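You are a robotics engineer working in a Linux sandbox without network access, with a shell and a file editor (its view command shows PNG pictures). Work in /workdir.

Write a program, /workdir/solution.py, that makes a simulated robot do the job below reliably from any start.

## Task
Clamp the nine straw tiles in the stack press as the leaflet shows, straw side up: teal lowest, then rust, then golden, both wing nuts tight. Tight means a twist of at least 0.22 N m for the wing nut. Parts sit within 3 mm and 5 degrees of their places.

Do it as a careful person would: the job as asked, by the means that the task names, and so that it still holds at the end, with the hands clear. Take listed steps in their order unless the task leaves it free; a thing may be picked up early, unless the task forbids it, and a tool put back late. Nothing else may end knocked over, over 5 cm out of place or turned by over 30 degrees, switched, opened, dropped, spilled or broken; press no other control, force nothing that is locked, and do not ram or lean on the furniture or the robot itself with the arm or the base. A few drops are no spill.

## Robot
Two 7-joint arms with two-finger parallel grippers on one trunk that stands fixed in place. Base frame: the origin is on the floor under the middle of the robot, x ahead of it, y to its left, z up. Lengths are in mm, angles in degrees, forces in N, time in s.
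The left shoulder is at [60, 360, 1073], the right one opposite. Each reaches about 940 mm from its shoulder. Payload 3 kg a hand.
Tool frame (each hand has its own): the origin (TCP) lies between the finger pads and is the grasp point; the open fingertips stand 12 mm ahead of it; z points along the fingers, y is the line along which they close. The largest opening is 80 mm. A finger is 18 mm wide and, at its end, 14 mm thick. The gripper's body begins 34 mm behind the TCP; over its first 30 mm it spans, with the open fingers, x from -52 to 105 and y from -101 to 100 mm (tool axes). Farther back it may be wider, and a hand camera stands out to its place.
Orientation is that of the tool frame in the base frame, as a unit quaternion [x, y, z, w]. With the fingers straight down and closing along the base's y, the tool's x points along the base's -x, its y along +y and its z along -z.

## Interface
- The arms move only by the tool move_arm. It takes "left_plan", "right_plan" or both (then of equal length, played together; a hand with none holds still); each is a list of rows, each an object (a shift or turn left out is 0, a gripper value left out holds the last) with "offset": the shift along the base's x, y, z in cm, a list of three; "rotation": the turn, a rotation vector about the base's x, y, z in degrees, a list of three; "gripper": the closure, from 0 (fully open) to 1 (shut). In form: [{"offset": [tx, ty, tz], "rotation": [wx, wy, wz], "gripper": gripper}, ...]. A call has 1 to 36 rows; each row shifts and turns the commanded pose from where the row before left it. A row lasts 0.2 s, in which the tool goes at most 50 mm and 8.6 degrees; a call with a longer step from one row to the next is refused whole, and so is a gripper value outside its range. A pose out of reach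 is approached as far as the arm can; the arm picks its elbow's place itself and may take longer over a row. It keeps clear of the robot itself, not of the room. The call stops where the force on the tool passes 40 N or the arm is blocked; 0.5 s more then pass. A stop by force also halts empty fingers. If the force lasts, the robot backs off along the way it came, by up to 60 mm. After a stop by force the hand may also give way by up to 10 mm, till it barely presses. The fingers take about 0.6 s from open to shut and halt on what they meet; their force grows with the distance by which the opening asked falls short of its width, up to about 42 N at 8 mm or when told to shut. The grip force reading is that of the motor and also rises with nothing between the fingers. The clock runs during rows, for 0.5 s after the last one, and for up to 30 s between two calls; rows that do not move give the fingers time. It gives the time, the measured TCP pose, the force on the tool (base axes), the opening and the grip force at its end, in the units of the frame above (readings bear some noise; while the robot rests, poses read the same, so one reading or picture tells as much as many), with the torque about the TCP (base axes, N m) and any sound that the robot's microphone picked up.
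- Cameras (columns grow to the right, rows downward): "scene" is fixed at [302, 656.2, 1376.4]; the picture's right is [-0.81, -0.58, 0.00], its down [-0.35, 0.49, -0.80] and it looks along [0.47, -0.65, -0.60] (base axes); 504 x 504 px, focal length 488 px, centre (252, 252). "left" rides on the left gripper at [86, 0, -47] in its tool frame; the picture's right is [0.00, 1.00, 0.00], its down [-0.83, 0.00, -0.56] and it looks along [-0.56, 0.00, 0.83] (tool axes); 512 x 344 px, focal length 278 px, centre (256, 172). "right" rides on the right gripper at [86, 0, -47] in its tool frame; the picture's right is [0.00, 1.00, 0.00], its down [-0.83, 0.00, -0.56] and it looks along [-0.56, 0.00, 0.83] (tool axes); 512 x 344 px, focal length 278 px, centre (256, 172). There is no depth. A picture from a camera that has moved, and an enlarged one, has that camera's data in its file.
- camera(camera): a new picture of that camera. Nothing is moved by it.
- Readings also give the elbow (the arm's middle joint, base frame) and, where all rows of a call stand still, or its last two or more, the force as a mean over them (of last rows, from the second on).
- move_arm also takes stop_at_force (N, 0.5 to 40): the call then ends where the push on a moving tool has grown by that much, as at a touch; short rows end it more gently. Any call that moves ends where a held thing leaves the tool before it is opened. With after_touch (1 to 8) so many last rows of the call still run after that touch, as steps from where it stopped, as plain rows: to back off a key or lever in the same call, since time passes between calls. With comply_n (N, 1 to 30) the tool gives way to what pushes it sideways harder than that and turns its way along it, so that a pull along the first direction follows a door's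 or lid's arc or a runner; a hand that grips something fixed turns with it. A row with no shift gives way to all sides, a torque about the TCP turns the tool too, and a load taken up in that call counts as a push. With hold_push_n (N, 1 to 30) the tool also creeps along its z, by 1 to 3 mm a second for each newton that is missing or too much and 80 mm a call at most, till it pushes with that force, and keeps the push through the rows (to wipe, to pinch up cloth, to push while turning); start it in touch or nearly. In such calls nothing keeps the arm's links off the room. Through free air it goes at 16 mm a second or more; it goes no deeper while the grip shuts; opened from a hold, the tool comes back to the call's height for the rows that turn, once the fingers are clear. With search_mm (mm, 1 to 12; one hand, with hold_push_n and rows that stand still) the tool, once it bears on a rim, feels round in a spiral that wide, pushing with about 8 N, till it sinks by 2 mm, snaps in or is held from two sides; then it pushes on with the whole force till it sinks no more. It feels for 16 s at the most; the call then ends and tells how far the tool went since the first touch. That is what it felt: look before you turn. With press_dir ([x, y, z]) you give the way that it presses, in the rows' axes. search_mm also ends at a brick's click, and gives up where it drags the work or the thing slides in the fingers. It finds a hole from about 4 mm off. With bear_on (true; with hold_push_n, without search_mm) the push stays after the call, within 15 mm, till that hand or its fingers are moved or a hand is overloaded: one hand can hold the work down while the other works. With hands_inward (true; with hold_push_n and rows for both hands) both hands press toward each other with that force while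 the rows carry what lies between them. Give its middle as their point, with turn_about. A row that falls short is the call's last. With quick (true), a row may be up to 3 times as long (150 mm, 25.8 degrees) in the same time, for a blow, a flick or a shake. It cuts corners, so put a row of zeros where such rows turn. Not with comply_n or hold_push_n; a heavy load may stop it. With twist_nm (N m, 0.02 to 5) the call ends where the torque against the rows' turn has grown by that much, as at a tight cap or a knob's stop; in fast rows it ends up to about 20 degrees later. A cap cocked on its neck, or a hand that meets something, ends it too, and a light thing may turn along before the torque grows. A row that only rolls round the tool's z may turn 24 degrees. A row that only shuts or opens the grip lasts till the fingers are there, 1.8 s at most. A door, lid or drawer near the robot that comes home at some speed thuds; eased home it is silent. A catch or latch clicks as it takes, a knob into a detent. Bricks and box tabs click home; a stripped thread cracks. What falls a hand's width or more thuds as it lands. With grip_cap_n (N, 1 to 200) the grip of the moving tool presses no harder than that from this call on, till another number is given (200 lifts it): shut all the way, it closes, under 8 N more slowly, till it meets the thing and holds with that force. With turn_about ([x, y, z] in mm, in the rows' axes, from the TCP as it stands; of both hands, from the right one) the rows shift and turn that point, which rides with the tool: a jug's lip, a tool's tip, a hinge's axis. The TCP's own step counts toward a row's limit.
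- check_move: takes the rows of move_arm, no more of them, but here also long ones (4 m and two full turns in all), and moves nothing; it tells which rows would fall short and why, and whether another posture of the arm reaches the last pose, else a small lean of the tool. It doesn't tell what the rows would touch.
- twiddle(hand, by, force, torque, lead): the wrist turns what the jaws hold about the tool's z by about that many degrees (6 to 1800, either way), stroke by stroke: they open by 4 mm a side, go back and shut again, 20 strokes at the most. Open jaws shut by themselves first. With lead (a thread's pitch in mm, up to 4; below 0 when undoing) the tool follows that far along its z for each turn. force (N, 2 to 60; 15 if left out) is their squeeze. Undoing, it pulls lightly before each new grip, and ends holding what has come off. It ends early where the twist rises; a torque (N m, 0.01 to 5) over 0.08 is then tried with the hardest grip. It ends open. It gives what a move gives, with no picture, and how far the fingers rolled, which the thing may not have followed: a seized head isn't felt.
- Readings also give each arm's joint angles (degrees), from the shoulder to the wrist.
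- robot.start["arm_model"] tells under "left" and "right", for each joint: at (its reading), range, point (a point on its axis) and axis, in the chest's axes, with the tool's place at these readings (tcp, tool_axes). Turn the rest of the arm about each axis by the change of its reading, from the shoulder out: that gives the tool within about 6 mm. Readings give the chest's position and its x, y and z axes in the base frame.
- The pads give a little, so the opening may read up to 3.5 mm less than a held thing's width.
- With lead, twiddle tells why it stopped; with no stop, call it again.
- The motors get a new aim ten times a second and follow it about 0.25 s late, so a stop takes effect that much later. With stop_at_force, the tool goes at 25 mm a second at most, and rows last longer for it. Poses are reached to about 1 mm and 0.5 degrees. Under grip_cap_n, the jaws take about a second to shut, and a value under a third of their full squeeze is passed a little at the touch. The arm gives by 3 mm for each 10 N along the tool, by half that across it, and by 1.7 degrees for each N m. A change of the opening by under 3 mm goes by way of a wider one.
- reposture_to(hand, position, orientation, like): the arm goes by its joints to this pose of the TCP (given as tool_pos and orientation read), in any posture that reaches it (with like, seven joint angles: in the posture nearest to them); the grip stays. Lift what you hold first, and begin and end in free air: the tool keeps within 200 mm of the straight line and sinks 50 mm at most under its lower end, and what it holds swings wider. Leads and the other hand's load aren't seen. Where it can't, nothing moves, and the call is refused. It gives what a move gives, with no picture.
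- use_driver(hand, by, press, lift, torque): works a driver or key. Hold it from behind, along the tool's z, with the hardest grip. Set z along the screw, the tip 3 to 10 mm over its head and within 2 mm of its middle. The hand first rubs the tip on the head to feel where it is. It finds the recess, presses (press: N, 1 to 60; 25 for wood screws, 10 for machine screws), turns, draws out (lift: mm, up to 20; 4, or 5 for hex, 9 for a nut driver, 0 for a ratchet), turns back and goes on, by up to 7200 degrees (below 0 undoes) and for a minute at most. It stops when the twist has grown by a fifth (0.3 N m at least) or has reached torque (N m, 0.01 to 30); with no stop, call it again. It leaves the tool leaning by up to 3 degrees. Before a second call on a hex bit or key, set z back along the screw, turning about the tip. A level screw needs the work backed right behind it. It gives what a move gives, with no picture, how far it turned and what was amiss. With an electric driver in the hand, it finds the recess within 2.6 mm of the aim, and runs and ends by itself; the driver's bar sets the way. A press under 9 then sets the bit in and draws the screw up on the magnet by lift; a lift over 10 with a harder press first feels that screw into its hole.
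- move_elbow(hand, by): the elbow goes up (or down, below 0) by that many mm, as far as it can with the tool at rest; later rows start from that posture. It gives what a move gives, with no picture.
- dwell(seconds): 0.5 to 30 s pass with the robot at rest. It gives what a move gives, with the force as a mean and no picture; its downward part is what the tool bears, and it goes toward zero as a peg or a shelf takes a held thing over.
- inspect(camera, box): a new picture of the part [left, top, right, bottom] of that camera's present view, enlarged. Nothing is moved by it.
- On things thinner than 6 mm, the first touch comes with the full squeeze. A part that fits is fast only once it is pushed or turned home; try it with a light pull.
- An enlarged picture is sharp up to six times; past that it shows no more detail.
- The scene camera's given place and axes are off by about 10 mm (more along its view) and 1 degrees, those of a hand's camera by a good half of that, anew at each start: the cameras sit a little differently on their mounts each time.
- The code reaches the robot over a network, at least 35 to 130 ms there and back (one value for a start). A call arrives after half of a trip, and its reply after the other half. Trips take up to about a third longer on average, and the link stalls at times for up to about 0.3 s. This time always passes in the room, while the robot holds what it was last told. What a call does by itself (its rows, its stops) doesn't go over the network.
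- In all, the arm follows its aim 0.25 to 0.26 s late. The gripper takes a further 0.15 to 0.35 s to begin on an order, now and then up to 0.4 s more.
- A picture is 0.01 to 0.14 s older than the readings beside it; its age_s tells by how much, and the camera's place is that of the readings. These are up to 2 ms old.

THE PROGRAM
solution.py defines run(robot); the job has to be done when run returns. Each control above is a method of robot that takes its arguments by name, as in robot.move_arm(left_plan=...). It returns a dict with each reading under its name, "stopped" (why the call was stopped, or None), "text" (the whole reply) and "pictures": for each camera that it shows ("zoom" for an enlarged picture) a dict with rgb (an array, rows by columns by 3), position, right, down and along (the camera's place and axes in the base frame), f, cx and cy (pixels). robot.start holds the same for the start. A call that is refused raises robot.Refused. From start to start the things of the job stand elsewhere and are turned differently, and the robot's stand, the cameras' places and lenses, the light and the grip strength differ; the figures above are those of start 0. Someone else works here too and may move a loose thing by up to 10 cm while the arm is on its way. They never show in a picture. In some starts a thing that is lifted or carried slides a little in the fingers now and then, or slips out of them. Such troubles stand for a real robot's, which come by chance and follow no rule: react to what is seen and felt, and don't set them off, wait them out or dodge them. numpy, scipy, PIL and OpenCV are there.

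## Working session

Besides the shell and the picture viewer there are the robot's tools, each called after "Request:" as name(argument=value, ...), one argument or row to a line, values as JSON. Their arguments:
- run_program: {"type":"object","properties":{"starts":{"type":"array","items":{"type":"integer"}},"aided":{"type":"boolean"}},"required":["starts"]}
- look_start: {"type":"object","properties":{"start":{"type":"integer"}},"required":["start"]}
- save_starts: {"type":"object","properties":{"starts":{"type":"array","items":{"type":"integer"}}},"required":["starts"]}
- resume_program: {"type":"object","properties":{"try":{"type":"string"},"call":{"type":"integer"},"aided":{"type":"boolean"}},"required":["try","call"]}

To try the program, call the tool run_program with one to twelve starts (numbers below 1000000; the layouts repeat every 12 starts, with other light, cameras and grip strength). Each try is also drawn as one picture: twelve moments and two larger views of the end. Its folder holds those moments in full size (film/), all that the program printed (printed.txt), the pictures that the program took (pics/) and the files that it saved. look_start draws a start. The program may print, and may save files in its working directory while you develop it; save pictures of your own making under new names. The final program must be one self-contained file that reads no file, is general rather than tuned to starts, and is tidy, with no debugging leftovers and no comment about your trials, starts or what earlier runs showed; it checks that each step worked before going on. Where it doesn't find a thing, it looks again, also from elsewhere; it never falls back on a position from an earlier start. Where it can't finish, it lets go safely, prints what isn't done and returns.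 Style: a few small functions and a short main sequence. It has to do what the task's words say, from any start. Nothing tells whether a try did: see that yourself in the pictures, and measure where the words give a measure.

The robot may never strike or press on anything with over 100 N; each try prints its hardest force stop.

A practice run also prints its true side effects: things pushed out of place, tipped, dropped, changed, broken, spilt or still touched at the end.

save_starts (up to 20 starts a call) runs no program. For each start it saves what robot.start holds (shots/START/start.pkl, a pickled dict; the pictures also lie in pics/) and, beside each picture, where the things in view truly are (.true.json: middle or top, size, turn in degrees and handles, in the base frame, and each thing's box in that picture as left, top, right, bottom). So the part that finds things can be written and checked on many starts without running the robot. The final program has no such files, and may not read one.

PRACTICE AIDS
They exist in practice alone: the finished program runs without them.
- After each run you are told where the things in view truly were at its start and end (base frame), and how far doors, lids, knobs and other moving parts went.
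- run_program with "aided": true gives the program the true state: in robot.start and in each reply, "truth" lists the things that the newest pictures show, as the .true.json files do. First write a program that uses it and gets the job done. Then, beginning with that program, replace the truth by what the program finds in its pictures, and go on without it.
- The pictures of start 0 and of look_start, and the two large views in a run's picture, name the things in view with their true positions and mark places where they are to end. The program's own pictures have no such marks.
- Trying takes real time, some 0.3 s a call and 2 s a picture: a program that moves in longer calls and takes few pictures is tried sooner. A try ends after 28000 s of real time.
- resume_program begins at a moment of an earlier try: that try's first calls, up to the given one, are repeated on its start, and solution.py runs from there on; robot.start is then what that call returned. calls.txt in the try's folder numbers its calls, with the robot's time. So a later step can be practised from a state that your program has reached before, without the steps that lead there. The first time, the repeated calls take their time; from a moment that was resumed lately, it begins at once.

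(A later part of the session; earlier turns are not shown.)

```bash
cd /workdir && ls && wc -l src/* && cmp solution.py tmp/solution_030.py && echo same
```

```text
__pycache__
dev
pics
runs
shots
solution.py
src
start0
tmp
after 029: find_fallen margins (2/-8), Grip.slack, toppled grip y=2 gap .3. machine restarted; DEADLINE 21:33
next: CLEAN run 030: 65 66 68..77
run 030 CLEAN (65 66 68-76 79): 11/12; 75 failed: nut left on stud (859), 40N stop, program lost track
   76 src/10_geometry.py
   71 src/20_view.py
  119 src/30_edges.py
  111 src/40_parts.py
  229 src/45_detect.py
  201 src/50_hand.py
  125 src/60_plan.py
  324 src/70_actions.py
   82 src/80_nuts.py
   57 src/90_main.py
 1395 total
same
```

```bash
cd /workdir && cat src/70_actions.py src/80_nuts.py src/90_main.py
```

```text
# ---------------------------------------------------------------- handling the parts

HOVER = 45
TILTS = {BAR: (0, -2, 2, -3, 3), CAUL: (0, -2, 2, -4, 4), **{kind: (0, -3, 3, -6, 6) for kind in (*TILES, WASHER)}}


class Fitter:
    """The two hands at work on the bench."""

    def __init__(self, robot):
        self.bench = Bench()
        self.left, self.right = self.hands = Hand(robot, "left"), Hand(robot, "right")

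    @property
    def base(self):
        return self.bench.stack[0].at

    def other(self, hand):
        return self.right if hand is self.left else self.left

    def nearer_hand(self, at):
        return min(self.hands, key=lambda hand: norm(at[:3, 3] - hand.shoulder))

    def park(self, hand):
        home = hand_pose(400, 340 * hand.sign, 960)
        if gap(hand.at, home)[0] > 20:
            hand.travel(home, self.bench.obstacles())

    def go(self, hand, end):
        """Take the hand to this pose, with the other one out of its way."""
        self.park(self.other(hand))
        hand.travel(end, self.bench.obstacles())

    def calibrate(self, hand):
        """Find how the hand's camera sits on its mount, from pictures of the press taken from all round."""
        views, s = [], hand.sign
        hand.height_error = np.eye(4)
        hand.set_width(80)
        for stance in [(640, 60 * s, 1030), (650, 40 * s, 900, 0, 20), (720, 30 * s, 930, 70 * s, -15),
                       (710, 70 * s, 930, 0, -10, 15 * s), (740, 90 * s, 910, -90 * s, 10),
                       (760, 90 * s, 920, -130 * s, -20)]:
            self.go(hand, hand_pose(*stance))
            views.append(hand.look())
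        hand.mount_error, matches = find_mount_error(views, TABLE)
        for view in views:
            view.camera = view.stated @ hand.mount_error
        fits = [fit(BASE.outline, base.at, views, (3, 3, 4, 0.05, 0.05, 1), 5) for base in detect(views[0], [BASE])[0]]
        at, share = max(fits, key=lambda found: found[1], default=(None, 0))
        if matches < 60 or share < 0.7:
            raise Trouble("the press was not found")
        hand.height_error = pose(z=TABLE - at[2, 3])
        self.bench.start_stack(at)
        self.bench.update(views[0])
        self.survey(590, 280 * s)

    def bring_near(self, x):
        """Where a stud stands too far off for an upright hand to turn its nut, pull the bare base nearer by it."""
        for _ in range(3):
            stud = self.base @ pose(x, 0, STUD_TIP - 20)
            hand = self.nearer_hand(stud)
            outward = hand.middle_yaw(stud) + 45 * hand.sign
            spare = hand.spare_reach(hand_pose(*stud[:2, 3], stud[2, 3] + 80, outward))
            if spare > 0:
                return
            tool = hand_pose(*stud[:3, 3], outward, 20)
            hand.set_width(30)
            self.go(hand, pose(z=HOVER) @ tool)
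            hand.settle(tool, 1)
            hand.set_width(0)
            hand.move(pose(*apply(pose(rz=outward), [spare - 12, 0, 0])) @ hand.at, 2)
            hand.set_width(30)
            hand.rise(HOVER)
            self.calibrate(hand)
        raise Trouble("the press stands out of reach")

    def survey(self, x, y):
        hand = self.left if y > 0 else self.right
        hand.set_width(80)
        self.go(hand, hand_pose(x, y, 1080))
        view = hand.look()
        self.bench.update(view)
        return view

    def find(self, kind):
        """As long as a part of this kind is missing, look for it, from one place after another."""
        side, views = 1 if kind in PLANKS else -1, []
        for x, y in [(590, 280), (590, 20), (590, -280), (700, 380), (680, 150)]:
            if self.bench.misses(kind):
                views.append(self.survey(x, y * side))
        if self.bench.misses(kind):
            self.bench.find_fallen(views, kind)

    def drag(self, thing):
        """Draw a part over the table with the fingertips."""
        hand = self.nearer_hand(thing.at)
        tool, shift = plan_drag(self.bench, hand, thing)
        hand.set_width(SHUT)
        self.go(hand, pose(z=10) @ tool)
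        hand.bear_down(8, np.linspace((0, 0), shift, 25), rest=8)
        hand.rise(HOVER)
        self.bench.loose.remove(thing)
        self.survey(590, np.clip(thing.at[1, 3], -280, 280))

    def approach(self, carry):
        """Hover over a loose part and measure it; gives the carry, trimmed, if the part lies about as expected."""
        hand, thing, kind, expected = carry.hand, carry.thing, carry.thing.kind, carry.thing.at
        hand.set_width(carry.grip.span + OPEN_BY)
        self.go(hand, pose(z=HOVER) @ carry.start @ carry.grip.tool)
        view, turn = self.bench.past_others(hand.look(), thing), 200 / kind.size[0]
        if kind in (NUT, TOPPLED):
            thing.kind, thing.at, share = match_nut(view, expected)
        if thing.kind is not TOPPLED:
            spread = (5, 5, 0.7, 0.1, 0.1, turn) if tilt_of(thing.at) < 3 else (4, 4, 3, 4, min(4, turn), turn)
            thing.at, share = refit(thing.kind.outline, thing.at, view, spread, 7)
        if kind in TILES and share < 0.8:
            raised, better = fit_fallen(kind, expected, [view])
            if better > share + 0.2:
                thing.at, share = raised.at, better
        if share < 0.6:
            self.bench.loose.remove(thing)
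            raise Trouble(f"the {kind.name} is not where it was")
        distance, angle = gap(expected, thing.at)
        if thing.kind is kind and distance < 12 and angle < 15:
            return carry._replace(start=thing.at @ inv(expected) @ carry.start)
        return None

    def take(self, carry):
        hand, grip, thing, kind = carry.hand, carry.grip, carry.thing, carry.thing.kind
        self.bench.loose.remove(thing)
        tool = carry.start @ grip.tool
        hand.settle(pose(z=kind.size[2] + 4) @ tool, 1)
        if not hand.move(tool, 2, stop_at_force=5):
            hand.settle(tool, 0.8)
        elif gap(hand.at, tool)[0] > 3.5:
            raise Trouble("the fingers met something")
        if not hand.shut_on(grip.span - grip.slack, grip.span + 2):
            raise Trouble(f"the {kind.name} was missed")
        aside = (inv(tool) @ hand.at)[:3, 3]
        hand.load = Thing(kind, inv(grip.tool @ pose(x=aside[0], z=aside[2])))
        hand.rise(HOVER)
        if not hand.holds():
            raise Trouble(f"the {kind.name} has slipped out")

    def check_load(self, hand, view):
        """See that the part has not slid in the fingers (a plank may droop); gives it as a thing in the room."""
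        kind, expected = hand.load.kind, hand.at @ hand.load.at
        spread = (7, 0.5, 7, 0.3, 6 if kind in PLANKS else 1, 0.5)
        at, share = refit(kind.outline, expected, view.past(self.bench.stack), spread, 8)
        points = kind.outline[view.shows(apply(expected, kind.outline[:, 0])), 0]
        slide = np.median(norm(view.project(apply(at, points)) - view.project(apply(expected, points)), axis=1))
        if not hand.holds() or share < 0.5 or (slide > 7 and kind not in PLANKS):
            raise Trouble(f"the {kind.name} has slipped")
        if kind in PLANKS:
            hand.load.at = inv(hand.at) @ at
        return Thing(kind, hand.at @ hand.load.at)

    def release(self, hand, width=0):
        hand.set_width(max(width, hand.width + OPEN_BY))
        thing, hand.load = Thing(hand.load.kind, hand.at @ hand.load.at), None
        hand.rise(HOVER)
        return thing

    def set_down(self, hand, at):
        self.go(hand, pose(z=12) @ at @ inv(hand.load.at))
        hand.bear_down(3, rest=16)
        thing = self.release(hand)
        self.bench.loose.append(Thing(thing.kind, pose(*thing.at[:2, 3], at[2, 3], rz=yaw_of(thing.at))))

    def put_right(self, thing):
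        """Stand a toppled nut up, turn a tile over, or lay a stray part on the open table."""
        ways = ways_at(self.hands, thing.kind, thing.at, self.bench.obstacles(thing), TILTS.get(thing.kind, (0,)))
        carry = cheapest(thing, ways, ways)
        if carry is None:
            self.drag(thing)
        elif carry := self.approach(carry):
            self.take(carry)
            if carry.grip is TOPPLED.grips[0]:
                self.stand_up(carry.hand)
            elif carry.grip is FLIPPED.grips[0]:
                self.turn_over(carry.hand)
            else:
                self.set_down(carry.hand, safe_spot(self.bench, carry.hand))

    def turn_over(self, giver):
        """Pass the held tile to the other hand, which takes it from the straw side and lays it down."""
        taker = self.other(giver)
        apart = {hand: hand_pose(620, 250 * hand.sign, 1000) for hand in self.hands}
        facing = {hand: hand_pose(640, 10.5 * hand.sign, 1000, 0, -45 * hand.sign, 90 * hand.sign)
                  for hand in self.hands}
        taker.set_width(70)
        for hand in (giver, taker):
            hand.travel(apart[hand], self.bench.obstacles())
            hand.settle(facing[hand] @ pose(z=-60))
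        for hand in (giver, taker):
            hand.settle(facing[hand])
        if not taker.shut_on(43, 55):
            raise Trouble("the tile was not handed over")
        giver.set_width(70)
        giver.load, taker.load = None, Thing(FLIPPED, inv(FLIPPED.grips[0].tool))
        for hand in (giver, taker):
            hand.settle(facing[hand] @ pose(z=-60), 5)
            hand.settle(apart[hand], 5)
        self.set_down(taker, safe_spot(self.bench, taker))
        self.bench.loose.pop()

    def stand_up(self, hand):
        """Set the held nut upright on the pressure bar, where the hand has room to lie level."""
        spot = self.base @ pose(35 * hand.sign, 0, BAR_TOP, rz=180 + 20 * hand.sign)
        tipped = spot @ inv(NEARLY_UPRIGHT)
        above = hand_pose(*hand.drawn_in(np.r_[spot[:2, 3], 940, hand.stance(tipped @ inv(hand.load.at))[3], 0, 0]))
        self.go(hand, above)
        self.set_down(hand, tipped)
        self.bench.loose[-1] = Thing(NUT, spot)
        self.go(hand, above)

    def fetch(self, kind, ends):
        """Take a part of this kind in a grip that suits one of the ends; gives that carry."""
        if not ends:
            raise Trouble(f"the place for the {kind.name} cannot be reached")
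        for _ in range(12):
            self.find(kind)
            if self.bench.strays():
                self.put_right(self.bench.strays()[0])
                continue
            things = [thing for thing in self.bench.loose if thing.kind is kind]
            if not things:
                raise Trouble(f"no {kind.name} was found")
            carries = filter(None, (plan_carry(self.bench, self.hands, thing, ends) for thing in things))
            carry = min(carries, key=lambda carry: carry.cost, default=None)
            if carry and carry.final and kind in PLANKS:
                self.preview(carry)
            if carry is None:
                self.drag(things[0])
            elif carry := self.approach(carry):
                self.take(carry)
                if carry.final:
                    return carry
                self.set_down(carry.hand, carry.end)
        raise Trouble(f"no {kind.name} could be taken")

    def preview(self, carry):
        """Measure the press from where the hand will hold a plank, since that will hide it."""
        self.go(carry.hand, pose(z=TABLE + STUD_TIP + 14 - carry.end[2, 3]) @ carry.end @ carry.grip.tool)
        self.bench.measure_stack(carry.hand.look())

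    def aim(self, hand, place):
        """Hold the part just over its pocket or stud; gives the tool's pose with the part at its place."""
        kind = hand.load.kind
        entry = BEAD + 3 if kind in TILES else STUD_TIP + 4 - place[2, 3]
        self.go(hand, pose(z=max(HOVER, entry + 10)) @ self.base @ place @ inv(hand.load.at))
        view = hand.look()
        held = self.check_load(hand, view)
        if kind not in PLANKS:
            self.bench.measure_stack(view.past([held]))
        tool = self.base @ place @ inv(hand.load.at)
        if hand.spare_reach(tool) < -3 or clearance(tool, GRIPPER, self.bench.obstacles()) == 0:
            raise Trouble(f"the {kind.name} sits badly in the fingers")
        hand.settle(pose(z=entry) @ tool, point=hand.load.at[:3, 3])
        return tool

    def lower(self, hand, tool):
        """Bring the held part down into its place; tells whether it got there."""
        def short():
            return (hand.at @ hand.load.at - tool @ hand.load.at)[2, 3]

        if hand.load.kind in PLANKS:
            for _ in range(4):
                if short() > 2.5:
                    hand.wriggle_down()
                    hand.move(pose(z=-short() - 2) @ hand.at, 3, stop_at_force=8)
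        elif not (hand.seat() if hand.load.kind in TILES else hand.feel_in()):
            return False
        return short() < 2.5

    def put(self, hand, place):
        for _ in range(3):
            if self.lower(hand, self.aim(hand, place)):
                return
        raise Trouble(f"the {hand.load.kind.name} does not go down")

    def check_placed(self, hand, thing):
        """See that the part lies at its place; if not, it counts as loose again."""
        view = hand.look()
        self.bench.stack.append(thing)
        self.bench.measure_stack(view)
        at, share = refit(thing.kind.outline, thing.at, self.bench.past_others(view, thing), (4, 4, 0.3, 1, 1, 5), 7)
        distance, angle = gap(thing.at, at)
        if share < 0.5 or distance > 3.5 or (angle > 4 and thing.kind is not WASHER):
            self.bench.stack.remove(thing)
            self.bench.loose.append(Thing(thing.kind, pose(*at[:3, 3], rz=yaw_of(at))))
            raise Trouble(f"the {thing.kind.name} does not lie right")

    def add(self, kind, x, z):
        """Put one part on the stack, x along the press and z above the table."""
        base = self.base
        carry = self.fetch(kind, ways_at(self.hands, kind, base @ pose(x, 0, z), self.bench.obstacles(), TILTS[kind]))
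        hand = carry.hand
        self.put(hand, inv(base) @ carry.end)
        self.release(hand)
        self.check_placed(hand, Thing(kind, self.base @ pose(x, 0, z)))

    def recover(self):
        """After trouble: free the hands and look at the table anew."""
        for hand in [hand for hand in self.hands if hand.at[0, 3] > 500]:
            if hand.load and hand.holds():
                self.set_down(hand, safe_spot(self.bench, hand))
            hand.load = None
            hand.set_width(max(hand.width, 30) + OPEN_BY)
            hand.rise(HOVER)
            self.survey(590, np.clip(hand.at[1, 3], -280, 280))
            if len(self.bench.stack) == 1:
                self.calibrate(hand)  # the bare base may have been moved

    def let_go(self):
        """Lay down whatever is held where it is, and take the hands clear."""
        for hand in self.hands:
            with suppress(Trouble, hand.robot.Refused):
                if hand.load:
                    hand.move(pose(z=TABLE - hand.at[2, 3]) @ hand.at, 10, stop_at_force=4)
                    self.release(hand)
                hand.set_width(max(hand.width, 50))
                self.park(hand)


# ---------------------------------------------------------------- the wing nuts

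SNUG, TWISTS = 0.11, (0.2, 0.36, 0.36)  # N m; the last round tries that both nuts have stayed tight


class Screwing:
    """The work on one stud's nut, in half turns. tool is the pose at which the next stroke begins."""

    def __init__(self, fitter, x):
        self.fitter, self.x, self.tool = fitter, x, None
        self.hand = fitter.nearer_hand(fitter.base @ pose(x))

    def start(self):
        """Set a nut on the stud and turn it on till it holds against a light pull."""
        fitter, hand = self.fitter, self.hand
        tip = pose(*apply(fitter.base, [self.x, 0, STUD_TIP]))
        tip = tip @ pose(rz=hand.middle_yaw(tip) + 110)
        carry = fitter.fetch(NUT, {(hand, number): Way(0, tip) for number in range(len(HUB_GRIPS))})
        place = inv(fitter.base) @ tip
        for _ in range(3):
            fitter.put(hand, place)
            hand.roll(-180, 12, hold_push_n=4)
            self.tool = hand.at @ inv(carry.grip.tool) @ pose(rz=180) @ HUB_GRIPS[-1].tool
            height = hand.at[2, 3]
            hand.move(pose(z=5) @ hand.at, 1)
            if hand.at[2, 3] < height + 1.5:
                fitter.bench.stack.append(fitter.release(hand, 56))
                return
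        raise Trouble("the wing nut does not catch the thread")

    def grip(self):
        hand = self.hand
        hand.set_width(56)
        if gap(hand.at, self.tool)[0] > 10:
            self.fitter.go(hand, pose(z=25) @ self.tool)
        hand.settle(self.tool, 0.8)
        hand.set_width(0)
        if not 13 < hand.width < 22:
            raise Trouble("the wing nut was missed")

    def note(self):
        """Work out the next grip from where the hand has got to."""
        hand = self.hand
        turned = hand.stance(self.tool)[3] - hand.stance(hand.at)[3]
        back = 180 * (hand.stance(hand.at)[3] < hand.middle_yaw(hand.at) - 60)
        self.tool = pose(*0.06 * hand.force[:2], -PITCH * turned / 360) @ self.tool @ pose(rz=turned - back)

    def run_down(self, strokes, step):
        """Turn on by so many half turns, in rows of step degrees; tells whether the nut has come to bear."""
        hand, stop = self.hand, None
        for _ in range(strokes):
            if not stop:
                self.grip()
                stop = hand.roll(hand.middle_yaw(hand.at) - 90 - hand.stance(hand.at)[3], step, twist_nm=SNUG)
                self.note()
        self.leave()
        return bool(stop)

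    def tighten(self, twist):
        """Turn on in small steps till the nut withstands this twist."""
        hand = self.hand
        self.grip()
        for _ in range(200):
            hand.roll(-1.5, 1.5)
            if hand.moment[2] > twist and hand.twist() > twist:
                self.note()
                return self.leave()
            if hand.stance(hand.at)[3] < hand.middle_yaw(hand.at) - 120:
                self.note()
                self.grip()
        self.note()
        raise Trouble("the wing nut does not get tight")

    def leave(self):
        self.hand.set_width(56)
        self.hand.rise(HOVER)

    def is_down(self):
        nut = self.tool @ inv(HUB_GRIPS[-1].tool)
        return nut[2, 3] < TABLE + BAR_TOP + WASHER.size[2] + 3


# ---------------------------------------------------------------- the job

def layers():
    """The parts in the leaflet's order, each with its place: along the press and above the table."""
    z = BASE.size[2]
    for kind in (TEAL, CAUL, RUST, CAUL, GOLDEN, BAR, WASHER):
        for x in POCKETS if kind in TILES else STUDS if kind is WASHER else (0,):
            yield kind, x, z
        z += kind.size[2]


def persist(fitter, step, *arguments):
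    """Do a step; after trouble, put things in order and try it again."""
    for attempt in range(12):
        try:
            if attempt:
                fitter.recover()
            return step(*arguments)
        except (Trouble, fitter.left.robot.Refused) as trouble:
            last = trouble
    raise Trouble(last)


def clamp(fitter):
    """Screw both nuts down evenly, so that the bar stays level, and tighten them in turn."""
    nuts = [Screwing(fitter, x) for x in STUDS]
    for nut in nuts:
        persist(fitter, nut.start)
        persist(fitter, nut.run_down, 8, 10)
    for _ in range(6):
        if all([persist(fitter, nut.run_down, 1, 6) for nut in nuts]):
            break
    for twist, nut in product(TWISTS, nuts):
        persist(fitter, nut.tighten, twist)
    if not all(nut.is_down() for nut in nuts):
        raise Trouble("a wing nut has got tight above its seat")


def run(robot):
    fitter = Fitter(robot)
    try:
        for hand in fitter.hands:
            persist(fitter, fitter.calibrate, hand)
        for x in STUDS:
            persist(fitter, fitter.bring_near, x)
        for layer in layers():
            persist(fitter, fitter.add, *layer)
        clamp(fitter)
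        print("The nine tiles are in the press, and both wing nuts are tight.")
    except Trouble as trouble:
        stacked = [thing.kind for thing in fitter.bench.stack]
        left_over = [f"{count - stacked.count(kind)} x {kind.name}" for kind, count in LOOSE.items()
                     if stacked.count(kind) < count]
        print(f"Not done: {trouble}. The press is not clamped. Parts not on it: {', '.join(left_over) or 'none'}.")
    fitter.let_go()
```

```bash
cd /workdir && cat src/50_hand.py src/45_detect.py
```

```text
# ---------------------------------------------------------------- the hands

# The gripper behind its fingers, as boxes in the tool frame: body (two), lug, camera (two), its mount, wrist.
GRIPPER = [[(-24, -104, -50), (23, 104, -31)], [(-33, -104, -110), (33, 104, -50)],
           [(-55, -21, -110), (-24, 21, -40)], [(68, -17, -71), (109, 17, -53)], [(81, -17, -71), (103, 17, -44)],
           [(23, -25, -110), (109, 25, -71)], [(-60, -60, -260), (60, 60, -100)]]


def fingers(width):
    """Boxes round both fingers: their ends and their thicker roots."""
    right = np.array([[(-9, width / 2, -12), (9, width / 2 + 14, 12)],
                      [(-11, width / 2, -34), (11, width / 2 + 26, -12)]])
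    return [*right, *np.sort(right * [1, -1, 1], axis=1)]


def clearance(at, boxes, points):
    """How far boxes that ride with the tool stay from the points, with the tool at this pose."""
    local = apply(inv(at), points)
    boxes = np.array(boxes, float)
    near = ((local > boxes.min((0, 1)) - 30) & (local < boxes.max((0, 1)) + 30)).all(1)
    return distance_to(boxes, local[near])


class Hand:
    """One arm with its gripper and camera. load is the held part, with its pose in the tool frame."""

    def __init__(self, robot, side):
        self.robot, self.side, self.sign = robot, side, {"left": 1, "right": -1}[side]
        self.shoulder = np.add(robot.start["chest position"], robot.start["arm_model"][side]["point"][0])
        self.mount_error, self.height_error, self.load = np.eye(4), np.eye(4), None
        self.note(robot.start)
        self.asked = self.width

    def note(self, reply):
        self.at = pose(*reply[f"{self.side}_tool_pos"])
        self.at[:3, :3] = Rotation.from_quat(reply[f"{self.side}_orientation"]).as_matrix()
        self.width = reply[f"{self.side}_width"]
        self.force = np.array(reply.get(f"{self.side}_mean force", reply[f"{self.side}_ft_force"]))
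        self.moment, self.swivel = np.array(reply[f"{self.side}_moment"]), reply[f"{self.side}_joint angles"][2]
        return reply["stopped"]

    def look(self):
        picture = self.robot.camera(camera=self.side)["pictures"][self.side]
        view = View(picture, [(self.at, box + [[-2], [2]]) for box in fingers(self.width + 2)])
        view.camera = self.height_error @ view.stated @ self.mount_error
        return view

    def middle_yaw(self, at):
        """The yaw at which the last joint is in the middle of its range."""
        x, y, _ = at[:3, 3] - self.shoulder
        return np.degrees(np.arctan2(y, x)) - 45 * self.sign

    def stance(self, at):
        """The arguments of hand_pose for this pose, with the yaw that the wrist can take."""
        yaw, lean, roll = Rotation.from_matrix(at[:3, :3] * [-1, 1, -1]).as_euler("ZYX", degrees=True)
        middle = self.middle_yaw(at)
        return np.array([*at[:3, 3], (yaw - middle + 180) % 360 - 180 + middle, -lean, -roll])

    def wrist_bend(self, at):
        """The angle from the forearm down to the tool, in the arm's upright plane and with the elbow up."""
        outward = (at[:3, 3] - self.shoulder) * [1, 1, 0]
        plane = np.array([outward / norm(outward), (0, 0, 1)])
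        along, wrist = plane @ at[:3, 2], plane @ (apply(at, [0, 0, -207]) - self.shoulder)
        wrist += 88 * along[::-1] * [1, -1] / norm(along)
        elbow = np.arccos(min(1, (393 ** 2 - 327 ** 2 + wrist @ wrist) / (2 * 393 * norm(wrist))))
        return np.degrees(np.arctan2(*wrist[::-1]) - elbow - np.arctan2(*along[::-1]))

    def spare_reach(self, at):
        """How much further the arm could stretch (mm); below 0 where it or its wrist cannot take the pose."""
        if abs(self.stance(at)[3] - self.middle_yaw(at)) > 150 or self.wrist_bend(at) < -10:
            return -1
        x, y, z = apply(inv(at), self.shoulder)
        return 714 - np.hypot(np.hypot(x, y) - 88, z + 207)

    def play(self, rows, **options):
        """Run the rows; gives why they were stopped, if they were."""
        for first in range(0, len(rows), 36):
            stop = self.note(self.robot.move_arm(**{f"{self.side}_plan": rows[first:first + 36]}, **options))
            if stop:
                return stop
        return None

    def between(self, start, end, step=40):
        a, b = self.stance(start), self.stance(end)
        return np.linspace(a, b, 2 + int(max(norm((b - a)[:3]) / step, norm((b - a)[3:]) / 7)))

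    def move(self, end, step=40, **options):
        return self.play(rows_through(self.between(self.at, end, step)), **options)

    def settle(self, end, tolerance=0.6, point=(0, 0, 0)):
        """Go to the pose and trim a point of the tool, as finely as the joints' steps allow; gives its miss (mm)."""
        for _ in range(6):
            miss = apply(end, point) - apply(self.at, point)
            if gap(self.at, end)[1] > 0.5 or norm(miss) > 20:
                stop = self.move(end, 25)
            elif norm(miss * [1, 1, 0.6]) > tolerance:
                stop = self.play([{"offset": (miss / 10).tolist()}, {}, {}])
            else:
                break
            if stop:
                raise Trouble(f"the {self.side} hand was stopped ({stop})")
        return norm(apply(end, point) - apply(self.at, point))

    def rise(self, height):
        return self.move(pose(z=height) @ self.at, 15)

    def bear_down(self, force, path=(), rest=3, **options):
        """Press down lightly while following a level path (mm, from where the hand is)."""
        steps = np.diff([(0, 0), *path], axis=0) / 10
        rows = [{}] * rest + [{"offset": [x, y, 0]} for x, y in steps.tolist()] + [{}] * 2
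        return self.play(rows, hold_push_n=force, press_dir=[0, 0, -1], **options)

    def feel_in(self):
        """Feel round till the held part sits in its pocket or on its stud; tells whether it does."""
        return "sank" in (self.bear_down(4, search_mm=4) or "")

    def feel_wall(self, way):
        """Slide the held tile in this level direction till it meets its pocket's wall; tells whether it does."""
        for _ in range(5):
            self.bear_down(4, [1.5 * way], rest=0)
            if self.force[:2] @ way < -5:
                self.bear_down(4, [-2 * way], rest=0)
                return True
        self.bear_down(4, [-3.75 * way, -7.5 * way], rest=0)
        return False

    def seat(self):
        """Stir the held tile into its pocket; tells whether its lowest edges then meet the pocket's walls."""
        ways = [axis[:2] * (1 if axis[2] < 0 else -1) for axis in (self.at @ self.load.at)[:3, :2].T]
        for width in (3.6, 5, 6.4):
            self.bear_down(4, [*circle(width - 1.2, count=9), *circle(width, count=11), (0, 0)], rest=7)
            if all(self.feel_wall(way) or self.feel_wall(-way) for way in ways):
                return True
        return False

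    def wriggle_down(self):
        """Sink by a centimetre in small circles and swings, then give way to what pushes from the side."""
        force, moment, count = self.force, self.moment, np.arange(34)
        swell = np.minimum(1, np.minimum(count, count[::-1]) / 3)
        path = np.zeros((len(count), 6))
        path[:, :4] = np.c_[1.5 * swell * np.cos(count * np.pi / 4), 1.5 * swell * np.sin(count * np.pi / 4),
                            -count / 3, 0.7 * swell * np.sin(count * np.pi / 3)]
        if not self.play(rows_through(self.stance(self.at) + path), stop_at_force=15):
            x, y, _ = np.clip(0.04 * (self.force - force), -0.2, 0.2).tolist()
            turn = float(np.clip(2.5 * (self.moment - moment)[2], -1, 1))
            self.play([{"offset": [x, y, 0], "rotation": [0, 0, turn]}, {}, {}])

    def roll(self, angle, step, **options):
        """Turn about the upright by this many degrees, in rows of about step degrees."""
        count = int(np.ceil(abs(angle) / step))
        return self.play([{"rotation": [0, 0, angle / count]}] * count + [{}] * 2, **options)

    def drawn_in(self, stance):
        """The stance, brought as much nearer to the shoulder as its reach asks."""
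        inward = np.r_[self.shoulder[:2] - stance[:2], 0, 0, 0, 0]
        return stance + inward / norm(inward) * 1.2 * max(0, -self.spare_reach(hand_pose(*stance)))

    def travel(self, end, obstacles):
        """Go up as far as is needed to clear the obstacles, across, and down to the pose."""
        if abs(self.swivel) > 25:
            self.note(self.robot.move_elbow(hand=self.side, by=100))
        boxes = GRIPPER + fingers(self.width)
        if self.load:
            corners = apply(self.load.at, corners_of(self.load.kind.boxes))
            boxes.append([corners.min(0), corners.max(0)])
        line = self.between(self.at, end, 30)
        for height in np.arange(TABLE + 50, 1150, 10):
            path = np.array([self.drawn_in(np.r_[x, y, max(z, height), turn]) for x, y, z, *turn in line])
            if all(clearance(hand_pose(*stance), boxes, obstacles) > 18 for stance in path):
                break
        stop = self.play(rows_through(self.between(self.at, hand_pose(*path[0]))) + rows_through(path))
        if stop or gap(self.at, hand_pose(*path[-1]))[0] > 10 or self.settle(end, 2) > 6:
            raise Trouble(f"the {self.side} hand did not get where it should ({stop})")

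    def set_width(self, width):
        self.asked = float(np.clip(width, 0, 80))
        return self.play([{"gripper": 1 - self.asked / 80}] + [{}] * 3)

    def shut_on(self, narrowest, widest):
        """Grip with full force but no further, so as not to pinch a sliding part; tells whether the width is right."""
        return not self.set_width(narrowest - 7) and narrowest < self.width < widest

    def holds(self):
        return self.width > self.asked + 3

    def twist(self):
        """The torque about the upright, as a mean of several readings."""
        readings = []
        for _ in range(4):
            self.play([{}])
            readings.append(self.moment[2])
        return np.mean(readings)


def rows_through(stances):
    """Rows from stance to stance, and a rest at the end."""
    poses = [hand_pose(*stance) for stance in stances]
    return [{"offset": ((b - a)[:3, 3] / 10).tolist(), "rotation": turn_of(b @ inv(a)).tolist()}
            for a, b in zip(poses, poses[1:])] + [{}] * 2


# ---------------------------------------------------------------- finding parts

# Surface tints: log(red / green) and log(blue / green), less those of the table.
TINTS = dict(table=(0, 0), shadow=(-0.35, -0.35), gloom=(-0.05, -0.8), teal=(-0.65, 0.35), rust=(0.88, -0.44),
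             straw=(0.44, -0.27), walnut=(0.65, -0.33), grey=(0.25, 0.24), brass=(0.46, -1.05), plywood=(0.41, 0.03))
STEP = 2
GRID = level_grid((530, 1130), (-600, 600), TABLE + 7, STEP)


def label_tints(view, grid):
    """A mask for each tint, as seen from above; and where the view shows anything."""
    def tint_of(colours):
        logs = np.log(colours + 8.0)
        return np.stack([logs[..., 0] - logs[..., 1], logs[..., 2] - logs[..., 1], logs[..., 1]], -1)

    pixels = tint_of(view.rgb[::4, ::4]).reshape(-1, 3)
    green = pixels[(pixels[:, :2] < -0.07).all(1)]
    table = np.median(green[green[:, 2] >= np.median(green[:, 2])], 0) if len(green) else np.zeros(3)
    colours, seen = view.from_above(grid)
    tint = tint_of(colours) - table
    nearest = norm(tint[..., None, :2] - np.array(list(TINTS.values())), axis=-1).argmin(-1)
    masks = {name: seen & (nearest == k) for k, name in enumerate(TINTS)}
    masks["glare"] = masks["grey"] & (tint[..., 2] > 0.2)
    return masks, seen


def likeness(kind, masks):
    """How much each place looks like this kind of part; washed-out places count for a share."""
    washed = 0.5 * masks["glare"] + 0.3 * masks["plywood"]
    return np.max([washed * (kind not in PLANKS), *(masks[name] for name in kind.tints)], 0)


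def stencil(kind, yaw, step):
    """Masks of a part's footprint and of a band round it, each summing to one."""
    half = int((norm(kind.size[:2]) / 2 + 16) / step)
    body = np.zeros((2 * half + 1,) * 2, np.uint8)
    corners = kind.footprint @ pose(rz=yaw)[:2, :2].T / step + half
    cv2.fillConvexPoly(body, np.rint(corners * 16).astype(np.int32), 1, shift=4)
    distance = cv2.distanceTransform(1 - body, cv2.DIST_L2, 3) * step
    inside, band = np.float32(cv2.erode(body, None)), np.float32((distance > 6) & (distance < 14))
    return inside / inside.sum(), band / band.sum()


def likely_places(kind, filled, crowded):
    """Poses at which the part's footprint is filled with its own tints and has free table round it."""
    every = 2 if kind.size[0] > 100 else 1
    grid, filled, crowded = (np.float32(layer[::every, ::every]) for layer in (GRID, filled, crowded))
    yaws = np.arange(0, 360 / kind.turns, 4 if every > 1 else 15)
    scores = np.array([cv2.filter2D(filled, -1, inside) - cv2.filter2D(crowded, -1, band)
                       for inside, band in (stencil(kind, yaw, every * STEP) for yaw in yaws)])
    best, turn = scores.max(0), scores.argmax(0)
    while best.max() > 0.55:
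        cell = np.unravel_index(best.argmax(), best.shape)
        guess = Thing(kind, pose(*grid[cell][:2], TABLE, rz=yaws[turn[cell]]))
        best[guess.covers(grid, 10)] = 0
        yield guess.at


def blobs(mask):
    """The numbered blobs of a mask, without their thin parts, and each one's area (mm^2)."""
    solid = cv2.morphologyEx(np.uint8(mask), cv2.MORPH_OPEN, np.ones((5, 5)))
    _, labels, stats, _ = cv2.connectedComponentsWithStats(solid)
    return labels, np.r_[0, stats[1:, cv2.CC_STAT_AREA] * STEP ** 2]


def bulky(mask, seen):
    """The blobs that are too large for small parts, or run out of the view."""
    labels, areas = blobs(mask)
    large = areas > 9000
    large[labels[cv2.dilate(np.uint8(~seen), None, borderValue=1) > 0]] = True
    return cv2.dilate(np.uint8(large[labels] & (labels > 0)), None, iterations=2) > 0


def explained(view, thing):
    return thing.covers(GRID, 4) | hidden(view.camera[:3, 3], GRID - [0, 0, 7], thing.at, thing.kind.boxes[0])


def detect(view, kinds):
    """The parts that lie flat on the table; and masks of anything else, of white and of all that is seen."""
    masks, seen = label_tints(view, GRID)
    other, things = seen & ~(masks["table"] | masks["shadow"] | masks["gloom"]), []
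    for kind in kinds:
        free = other if kind.size[0] > 100 else other & ~bulky(other, seen)
        for guess in likely_places(kind, free * likeness(kind, masks), 0.8 * other + 0.3 * ~seen):
            at, share = fit(kind.outline, guess, [view], (6, 6, 1, 0.1, 0.1, min(20, 800 / kind.size[0])), 9)
            thing = Thing(kind, at)
            if share > (0.35 if kind is NUT else 0.5) and view.shows(thing.corners()).all() and at[1, 3] < 480:
                things.append(thing)
                other &= ~explained(view, thing)
    return things, other, masks["glare"], seen


def match_nut(view, guess):
    """How a nut near the guess rests: its kind, its pose and how well that matches.

    On the table it goes by the silhouette; on the bar, which looks too much like brass, by the edges."""
    if guess[2, 3] > TABLE + 20:
        fits = [fit(NUT.outline, guess @ pose(rz=turn), [view], (8, 8, 0.7, 0.1, 0.1, 10), 10)
                for turn in range(-90, 90, 15)]
        return NUT, *max(fits, key=lambda found: found[1])
    x, y, z = guess[:3, 3]
    grid, eye = level_grid((x - 45, x + 45), (y - 45, y + 45), z + 8, 0.5), view.camera[:3, 3]
    masks, seen = label_tints(view, grid)
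    brass = cv2.medianBlur(np.uint8(masks["brass"] | masks["straw"]), 3)
    _, labels = cv2.connectedComponents(cv2.morphologyEx(brass, cv2.MORPH_CLOSE, np.ones((9, 9))))
    blob = labels == np.bincount(labels[60:120, 60:120].ravel(), minlength=2)[1:].argmax() + 1

    def silhouette(at):
        mask = np.zeros(blob.shape, np.uint8)
        for solid in NUT_SOLIDS:
            rays = apply(at, solid) - eye
            cells = (eye + rays * (z + 8 - eye[2]) / rays[:, 2:] - grid[0, 0])[:, :2] / 0.5
            cv2.fillConvexPoly(mask, cv2.convexHull(np.int32(16 * cells)), 1, shift=4)
        return (mask > 0) & seen

    matches = [(NUT, guess, 0.0)]
    for (kind, rest), turn in product(NUT_RESTS, range(-90, 270, 4)):
        at = guess @ pose(rz=turn)
        shape = silhouette(at @ rest)
        if turn < 360 / kind.turns - 90 and blob.any() and shape.any():
            at = pose(*grid[blob].mean(0) - grid[shape].mean(0)) @ at
            shape = silhouette(at @ rest)
            matches.append((kind, at, (shape & blob).sum() / (shape | blob).sum()))
    return max(matches, key=lambda match: match[2])


def fit_fallen(kind, guess, views):
    """A fallen part near the guess, and how well it matches; tiles and planks may lie aslant."""
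    if kind is NUT:
        kind, at, share = match_nut(views[0], guess)
    elif kind is WASHER:
        at, share = fit(kind.outline, guess, views, (6, 6, 1, 0.1, 0.1, 1), 9)
    else:
        at, (pitch, roll) = pose(z=5) @ guess, 700 / kind.size[:2]
        for scale in (1, 0.5):
            at, share = fit(kind.outline, at, views, scale * np.array([6, 6, 8, roll, pitch, pitch]), 10 * scale)
    return Thing(kind, at), share


def leaflet_face(mask):
    """Points on the leaflet, which leans back from the straight front edge of its blob."""
    front = GRID[np.arange(len(mask)), mask.argmax(1)][mask.any(1)]
    if not len(front):
        return front

    def edge_at(yaw):
        local = apply(pose(rz=-yaw), front)
        return local[abs(local[:, 0] - np.percentile(local[:, 0], 10)) < 5]

    yaw = max(range(-40, 41), key=lambda yaw: len(edge_at(yaw)))
    (x, low, _), (_, high, _) = edge_at(yaw).min(0), edge_at(yaw).max(0)
    face = level_grid((x, x + 200), (low - 3, high + 6), TABLE, 4).reshape(-1, 3)
    face[:, 2] += np.minimum(2.2 * (face[:, 0] - x) + 4, 275)
    return apply(pose(rz=yaw), face)


class Bench:
    """What is known of the table: the stack (base first), the loose parts, the leaflet and any other clutter."""

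    def __init__(self):
        self.stack, self.loose = [], []
        self.clutter, self.leaflet = np.zeros(GRID.shape[:2]), np.zeros(GRID.shape[:2], bool)

    def strays(self):
        return [thing for thing in self.loose if thing.kind not in LOOSE or not thing.lies_flat()]

    def misses(self, kind):
        return sum(thing.kind is kind for thing in self.stack + self.loose) < LOOSE[kind] and not self.strays()

    def update(self, view):
        view = view.past(self.stack)
        things, other, white, seen = detect(view, LOOSE)
        for old in self.loose:
            replaced = any(new.covers(old.at[:3, 3], 5) for new in things)
            if not replaced and (not seen[old.covers(GRID, 12)].all() or other[old.covers(GRID, 0)].mean() > 0.8):
                things.append(old)
                other &= ~explained(view, old)
        self.loose = things
        labels, areas = blobs(other)
        paper = (areas > 9000) & (np.bincount(labels[white], minlength=len(areas)) * STEP ** 2 > areas / 3)
        self.leaflet |= np.maximum.accumulate(paper[labels], axis=1)
        self.clutter[seen] = 55 * ((labels > 0) & (GRID[..., 0] > 570))[seen]

    def start_stack(self, at):
        self.stack = [Thing(BASE, pose(*at[:2, 3], TABLE, rz=yaw_of(at) % 180))]

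    def find_fallen(self, views, kind):
        """Look for a part that has fallen over, or onto others, or onto the press."""
        known = self.loose + [thing for thing in self.stack if thing.kind is kind]
        taken = [thing.covers(GRID, 6 if thing.kind is kind else -8) for thing in known]
        free = ~np.any([self.leaflet, GRID[..., 1] > 480, *taken], 0)
        top = max(thing.at[2, 3] + thing.kind.size[2] for thing in self.stack if thing.kind not in (WASHER, NUT))
        levels = [(0, free), (top - TABLE, free & self.stack[0].covers(GRID, 0))]
        views, found = [view.past(self.stack) for view in views], []
        for view, shape, (height, where) in product(views, [kind] + [FLIPPED] * (kind in TILES), levels):
            masks, _ = label_tints(view, GRID + [0, 0, height + kind.size[2] - 7])
            own = where * likeness(shape, masks)
            found += [fit_fallen(shape, pose(z=height) @ guess, [view] + [v for v in views if v is not view])
                      for guess in likely_places(shape, own, 0.3 * own)]
        thing, share = max(found, key=lambda match: match[1], default=(None, 0))
        if share > 0.55:
            self.loose.append(thing)
            self.clutter[thing.covers(GRID, 70)] = self.clutter[thing.covers(GRID, 70)].clip(0, 10)
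            self.clutter[thing.covers(GRID, 8)] = 0

    def past_others(self, view, thing):
        return view.past([other for other in self.stack + self.loose if other is not thing])

    def measure_stack(self, view):
        """Move the stack, as one piece, to where the view shows it."""
        base, edges = self.stack[0], []
        for thing in self.stack:
            outline = moved(thing.kind.outline, thing.at)
            edges.append(outline[self.past_others(view, thing).shows(outline[:, 0])])
        at, share = refit(moved(np.vstack(edges), inv(base.at)), base.at, view, (3, 3, 1, 0.02, 0.02, 0.5), 5)
        if share < 0.4:
            raise Trouble("the press is not where it was")
        change = pose(*at[:3, 3], rz=yaw_of(at)) @ inv(base.at)
        for thing in self.stack:
            thing.at = change @ thing.at

    def obstacles(self, but=None):
        """Points on everything that stands on the table."""
        clutter = np.dstack([GRID[..., :2], TABLE + self.clutter])[::3, ::3]
        clutter = clutter[((self.clutter > 0) & ~self.leaflet)[::3, ::3]]
        parts = [apply(thing.at, thing.kind.surface) for thing in self.stack + self.loose if thing is not but]
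        return np.vstack([clutter, leaflet_face(self.leaflet), *parts])
```

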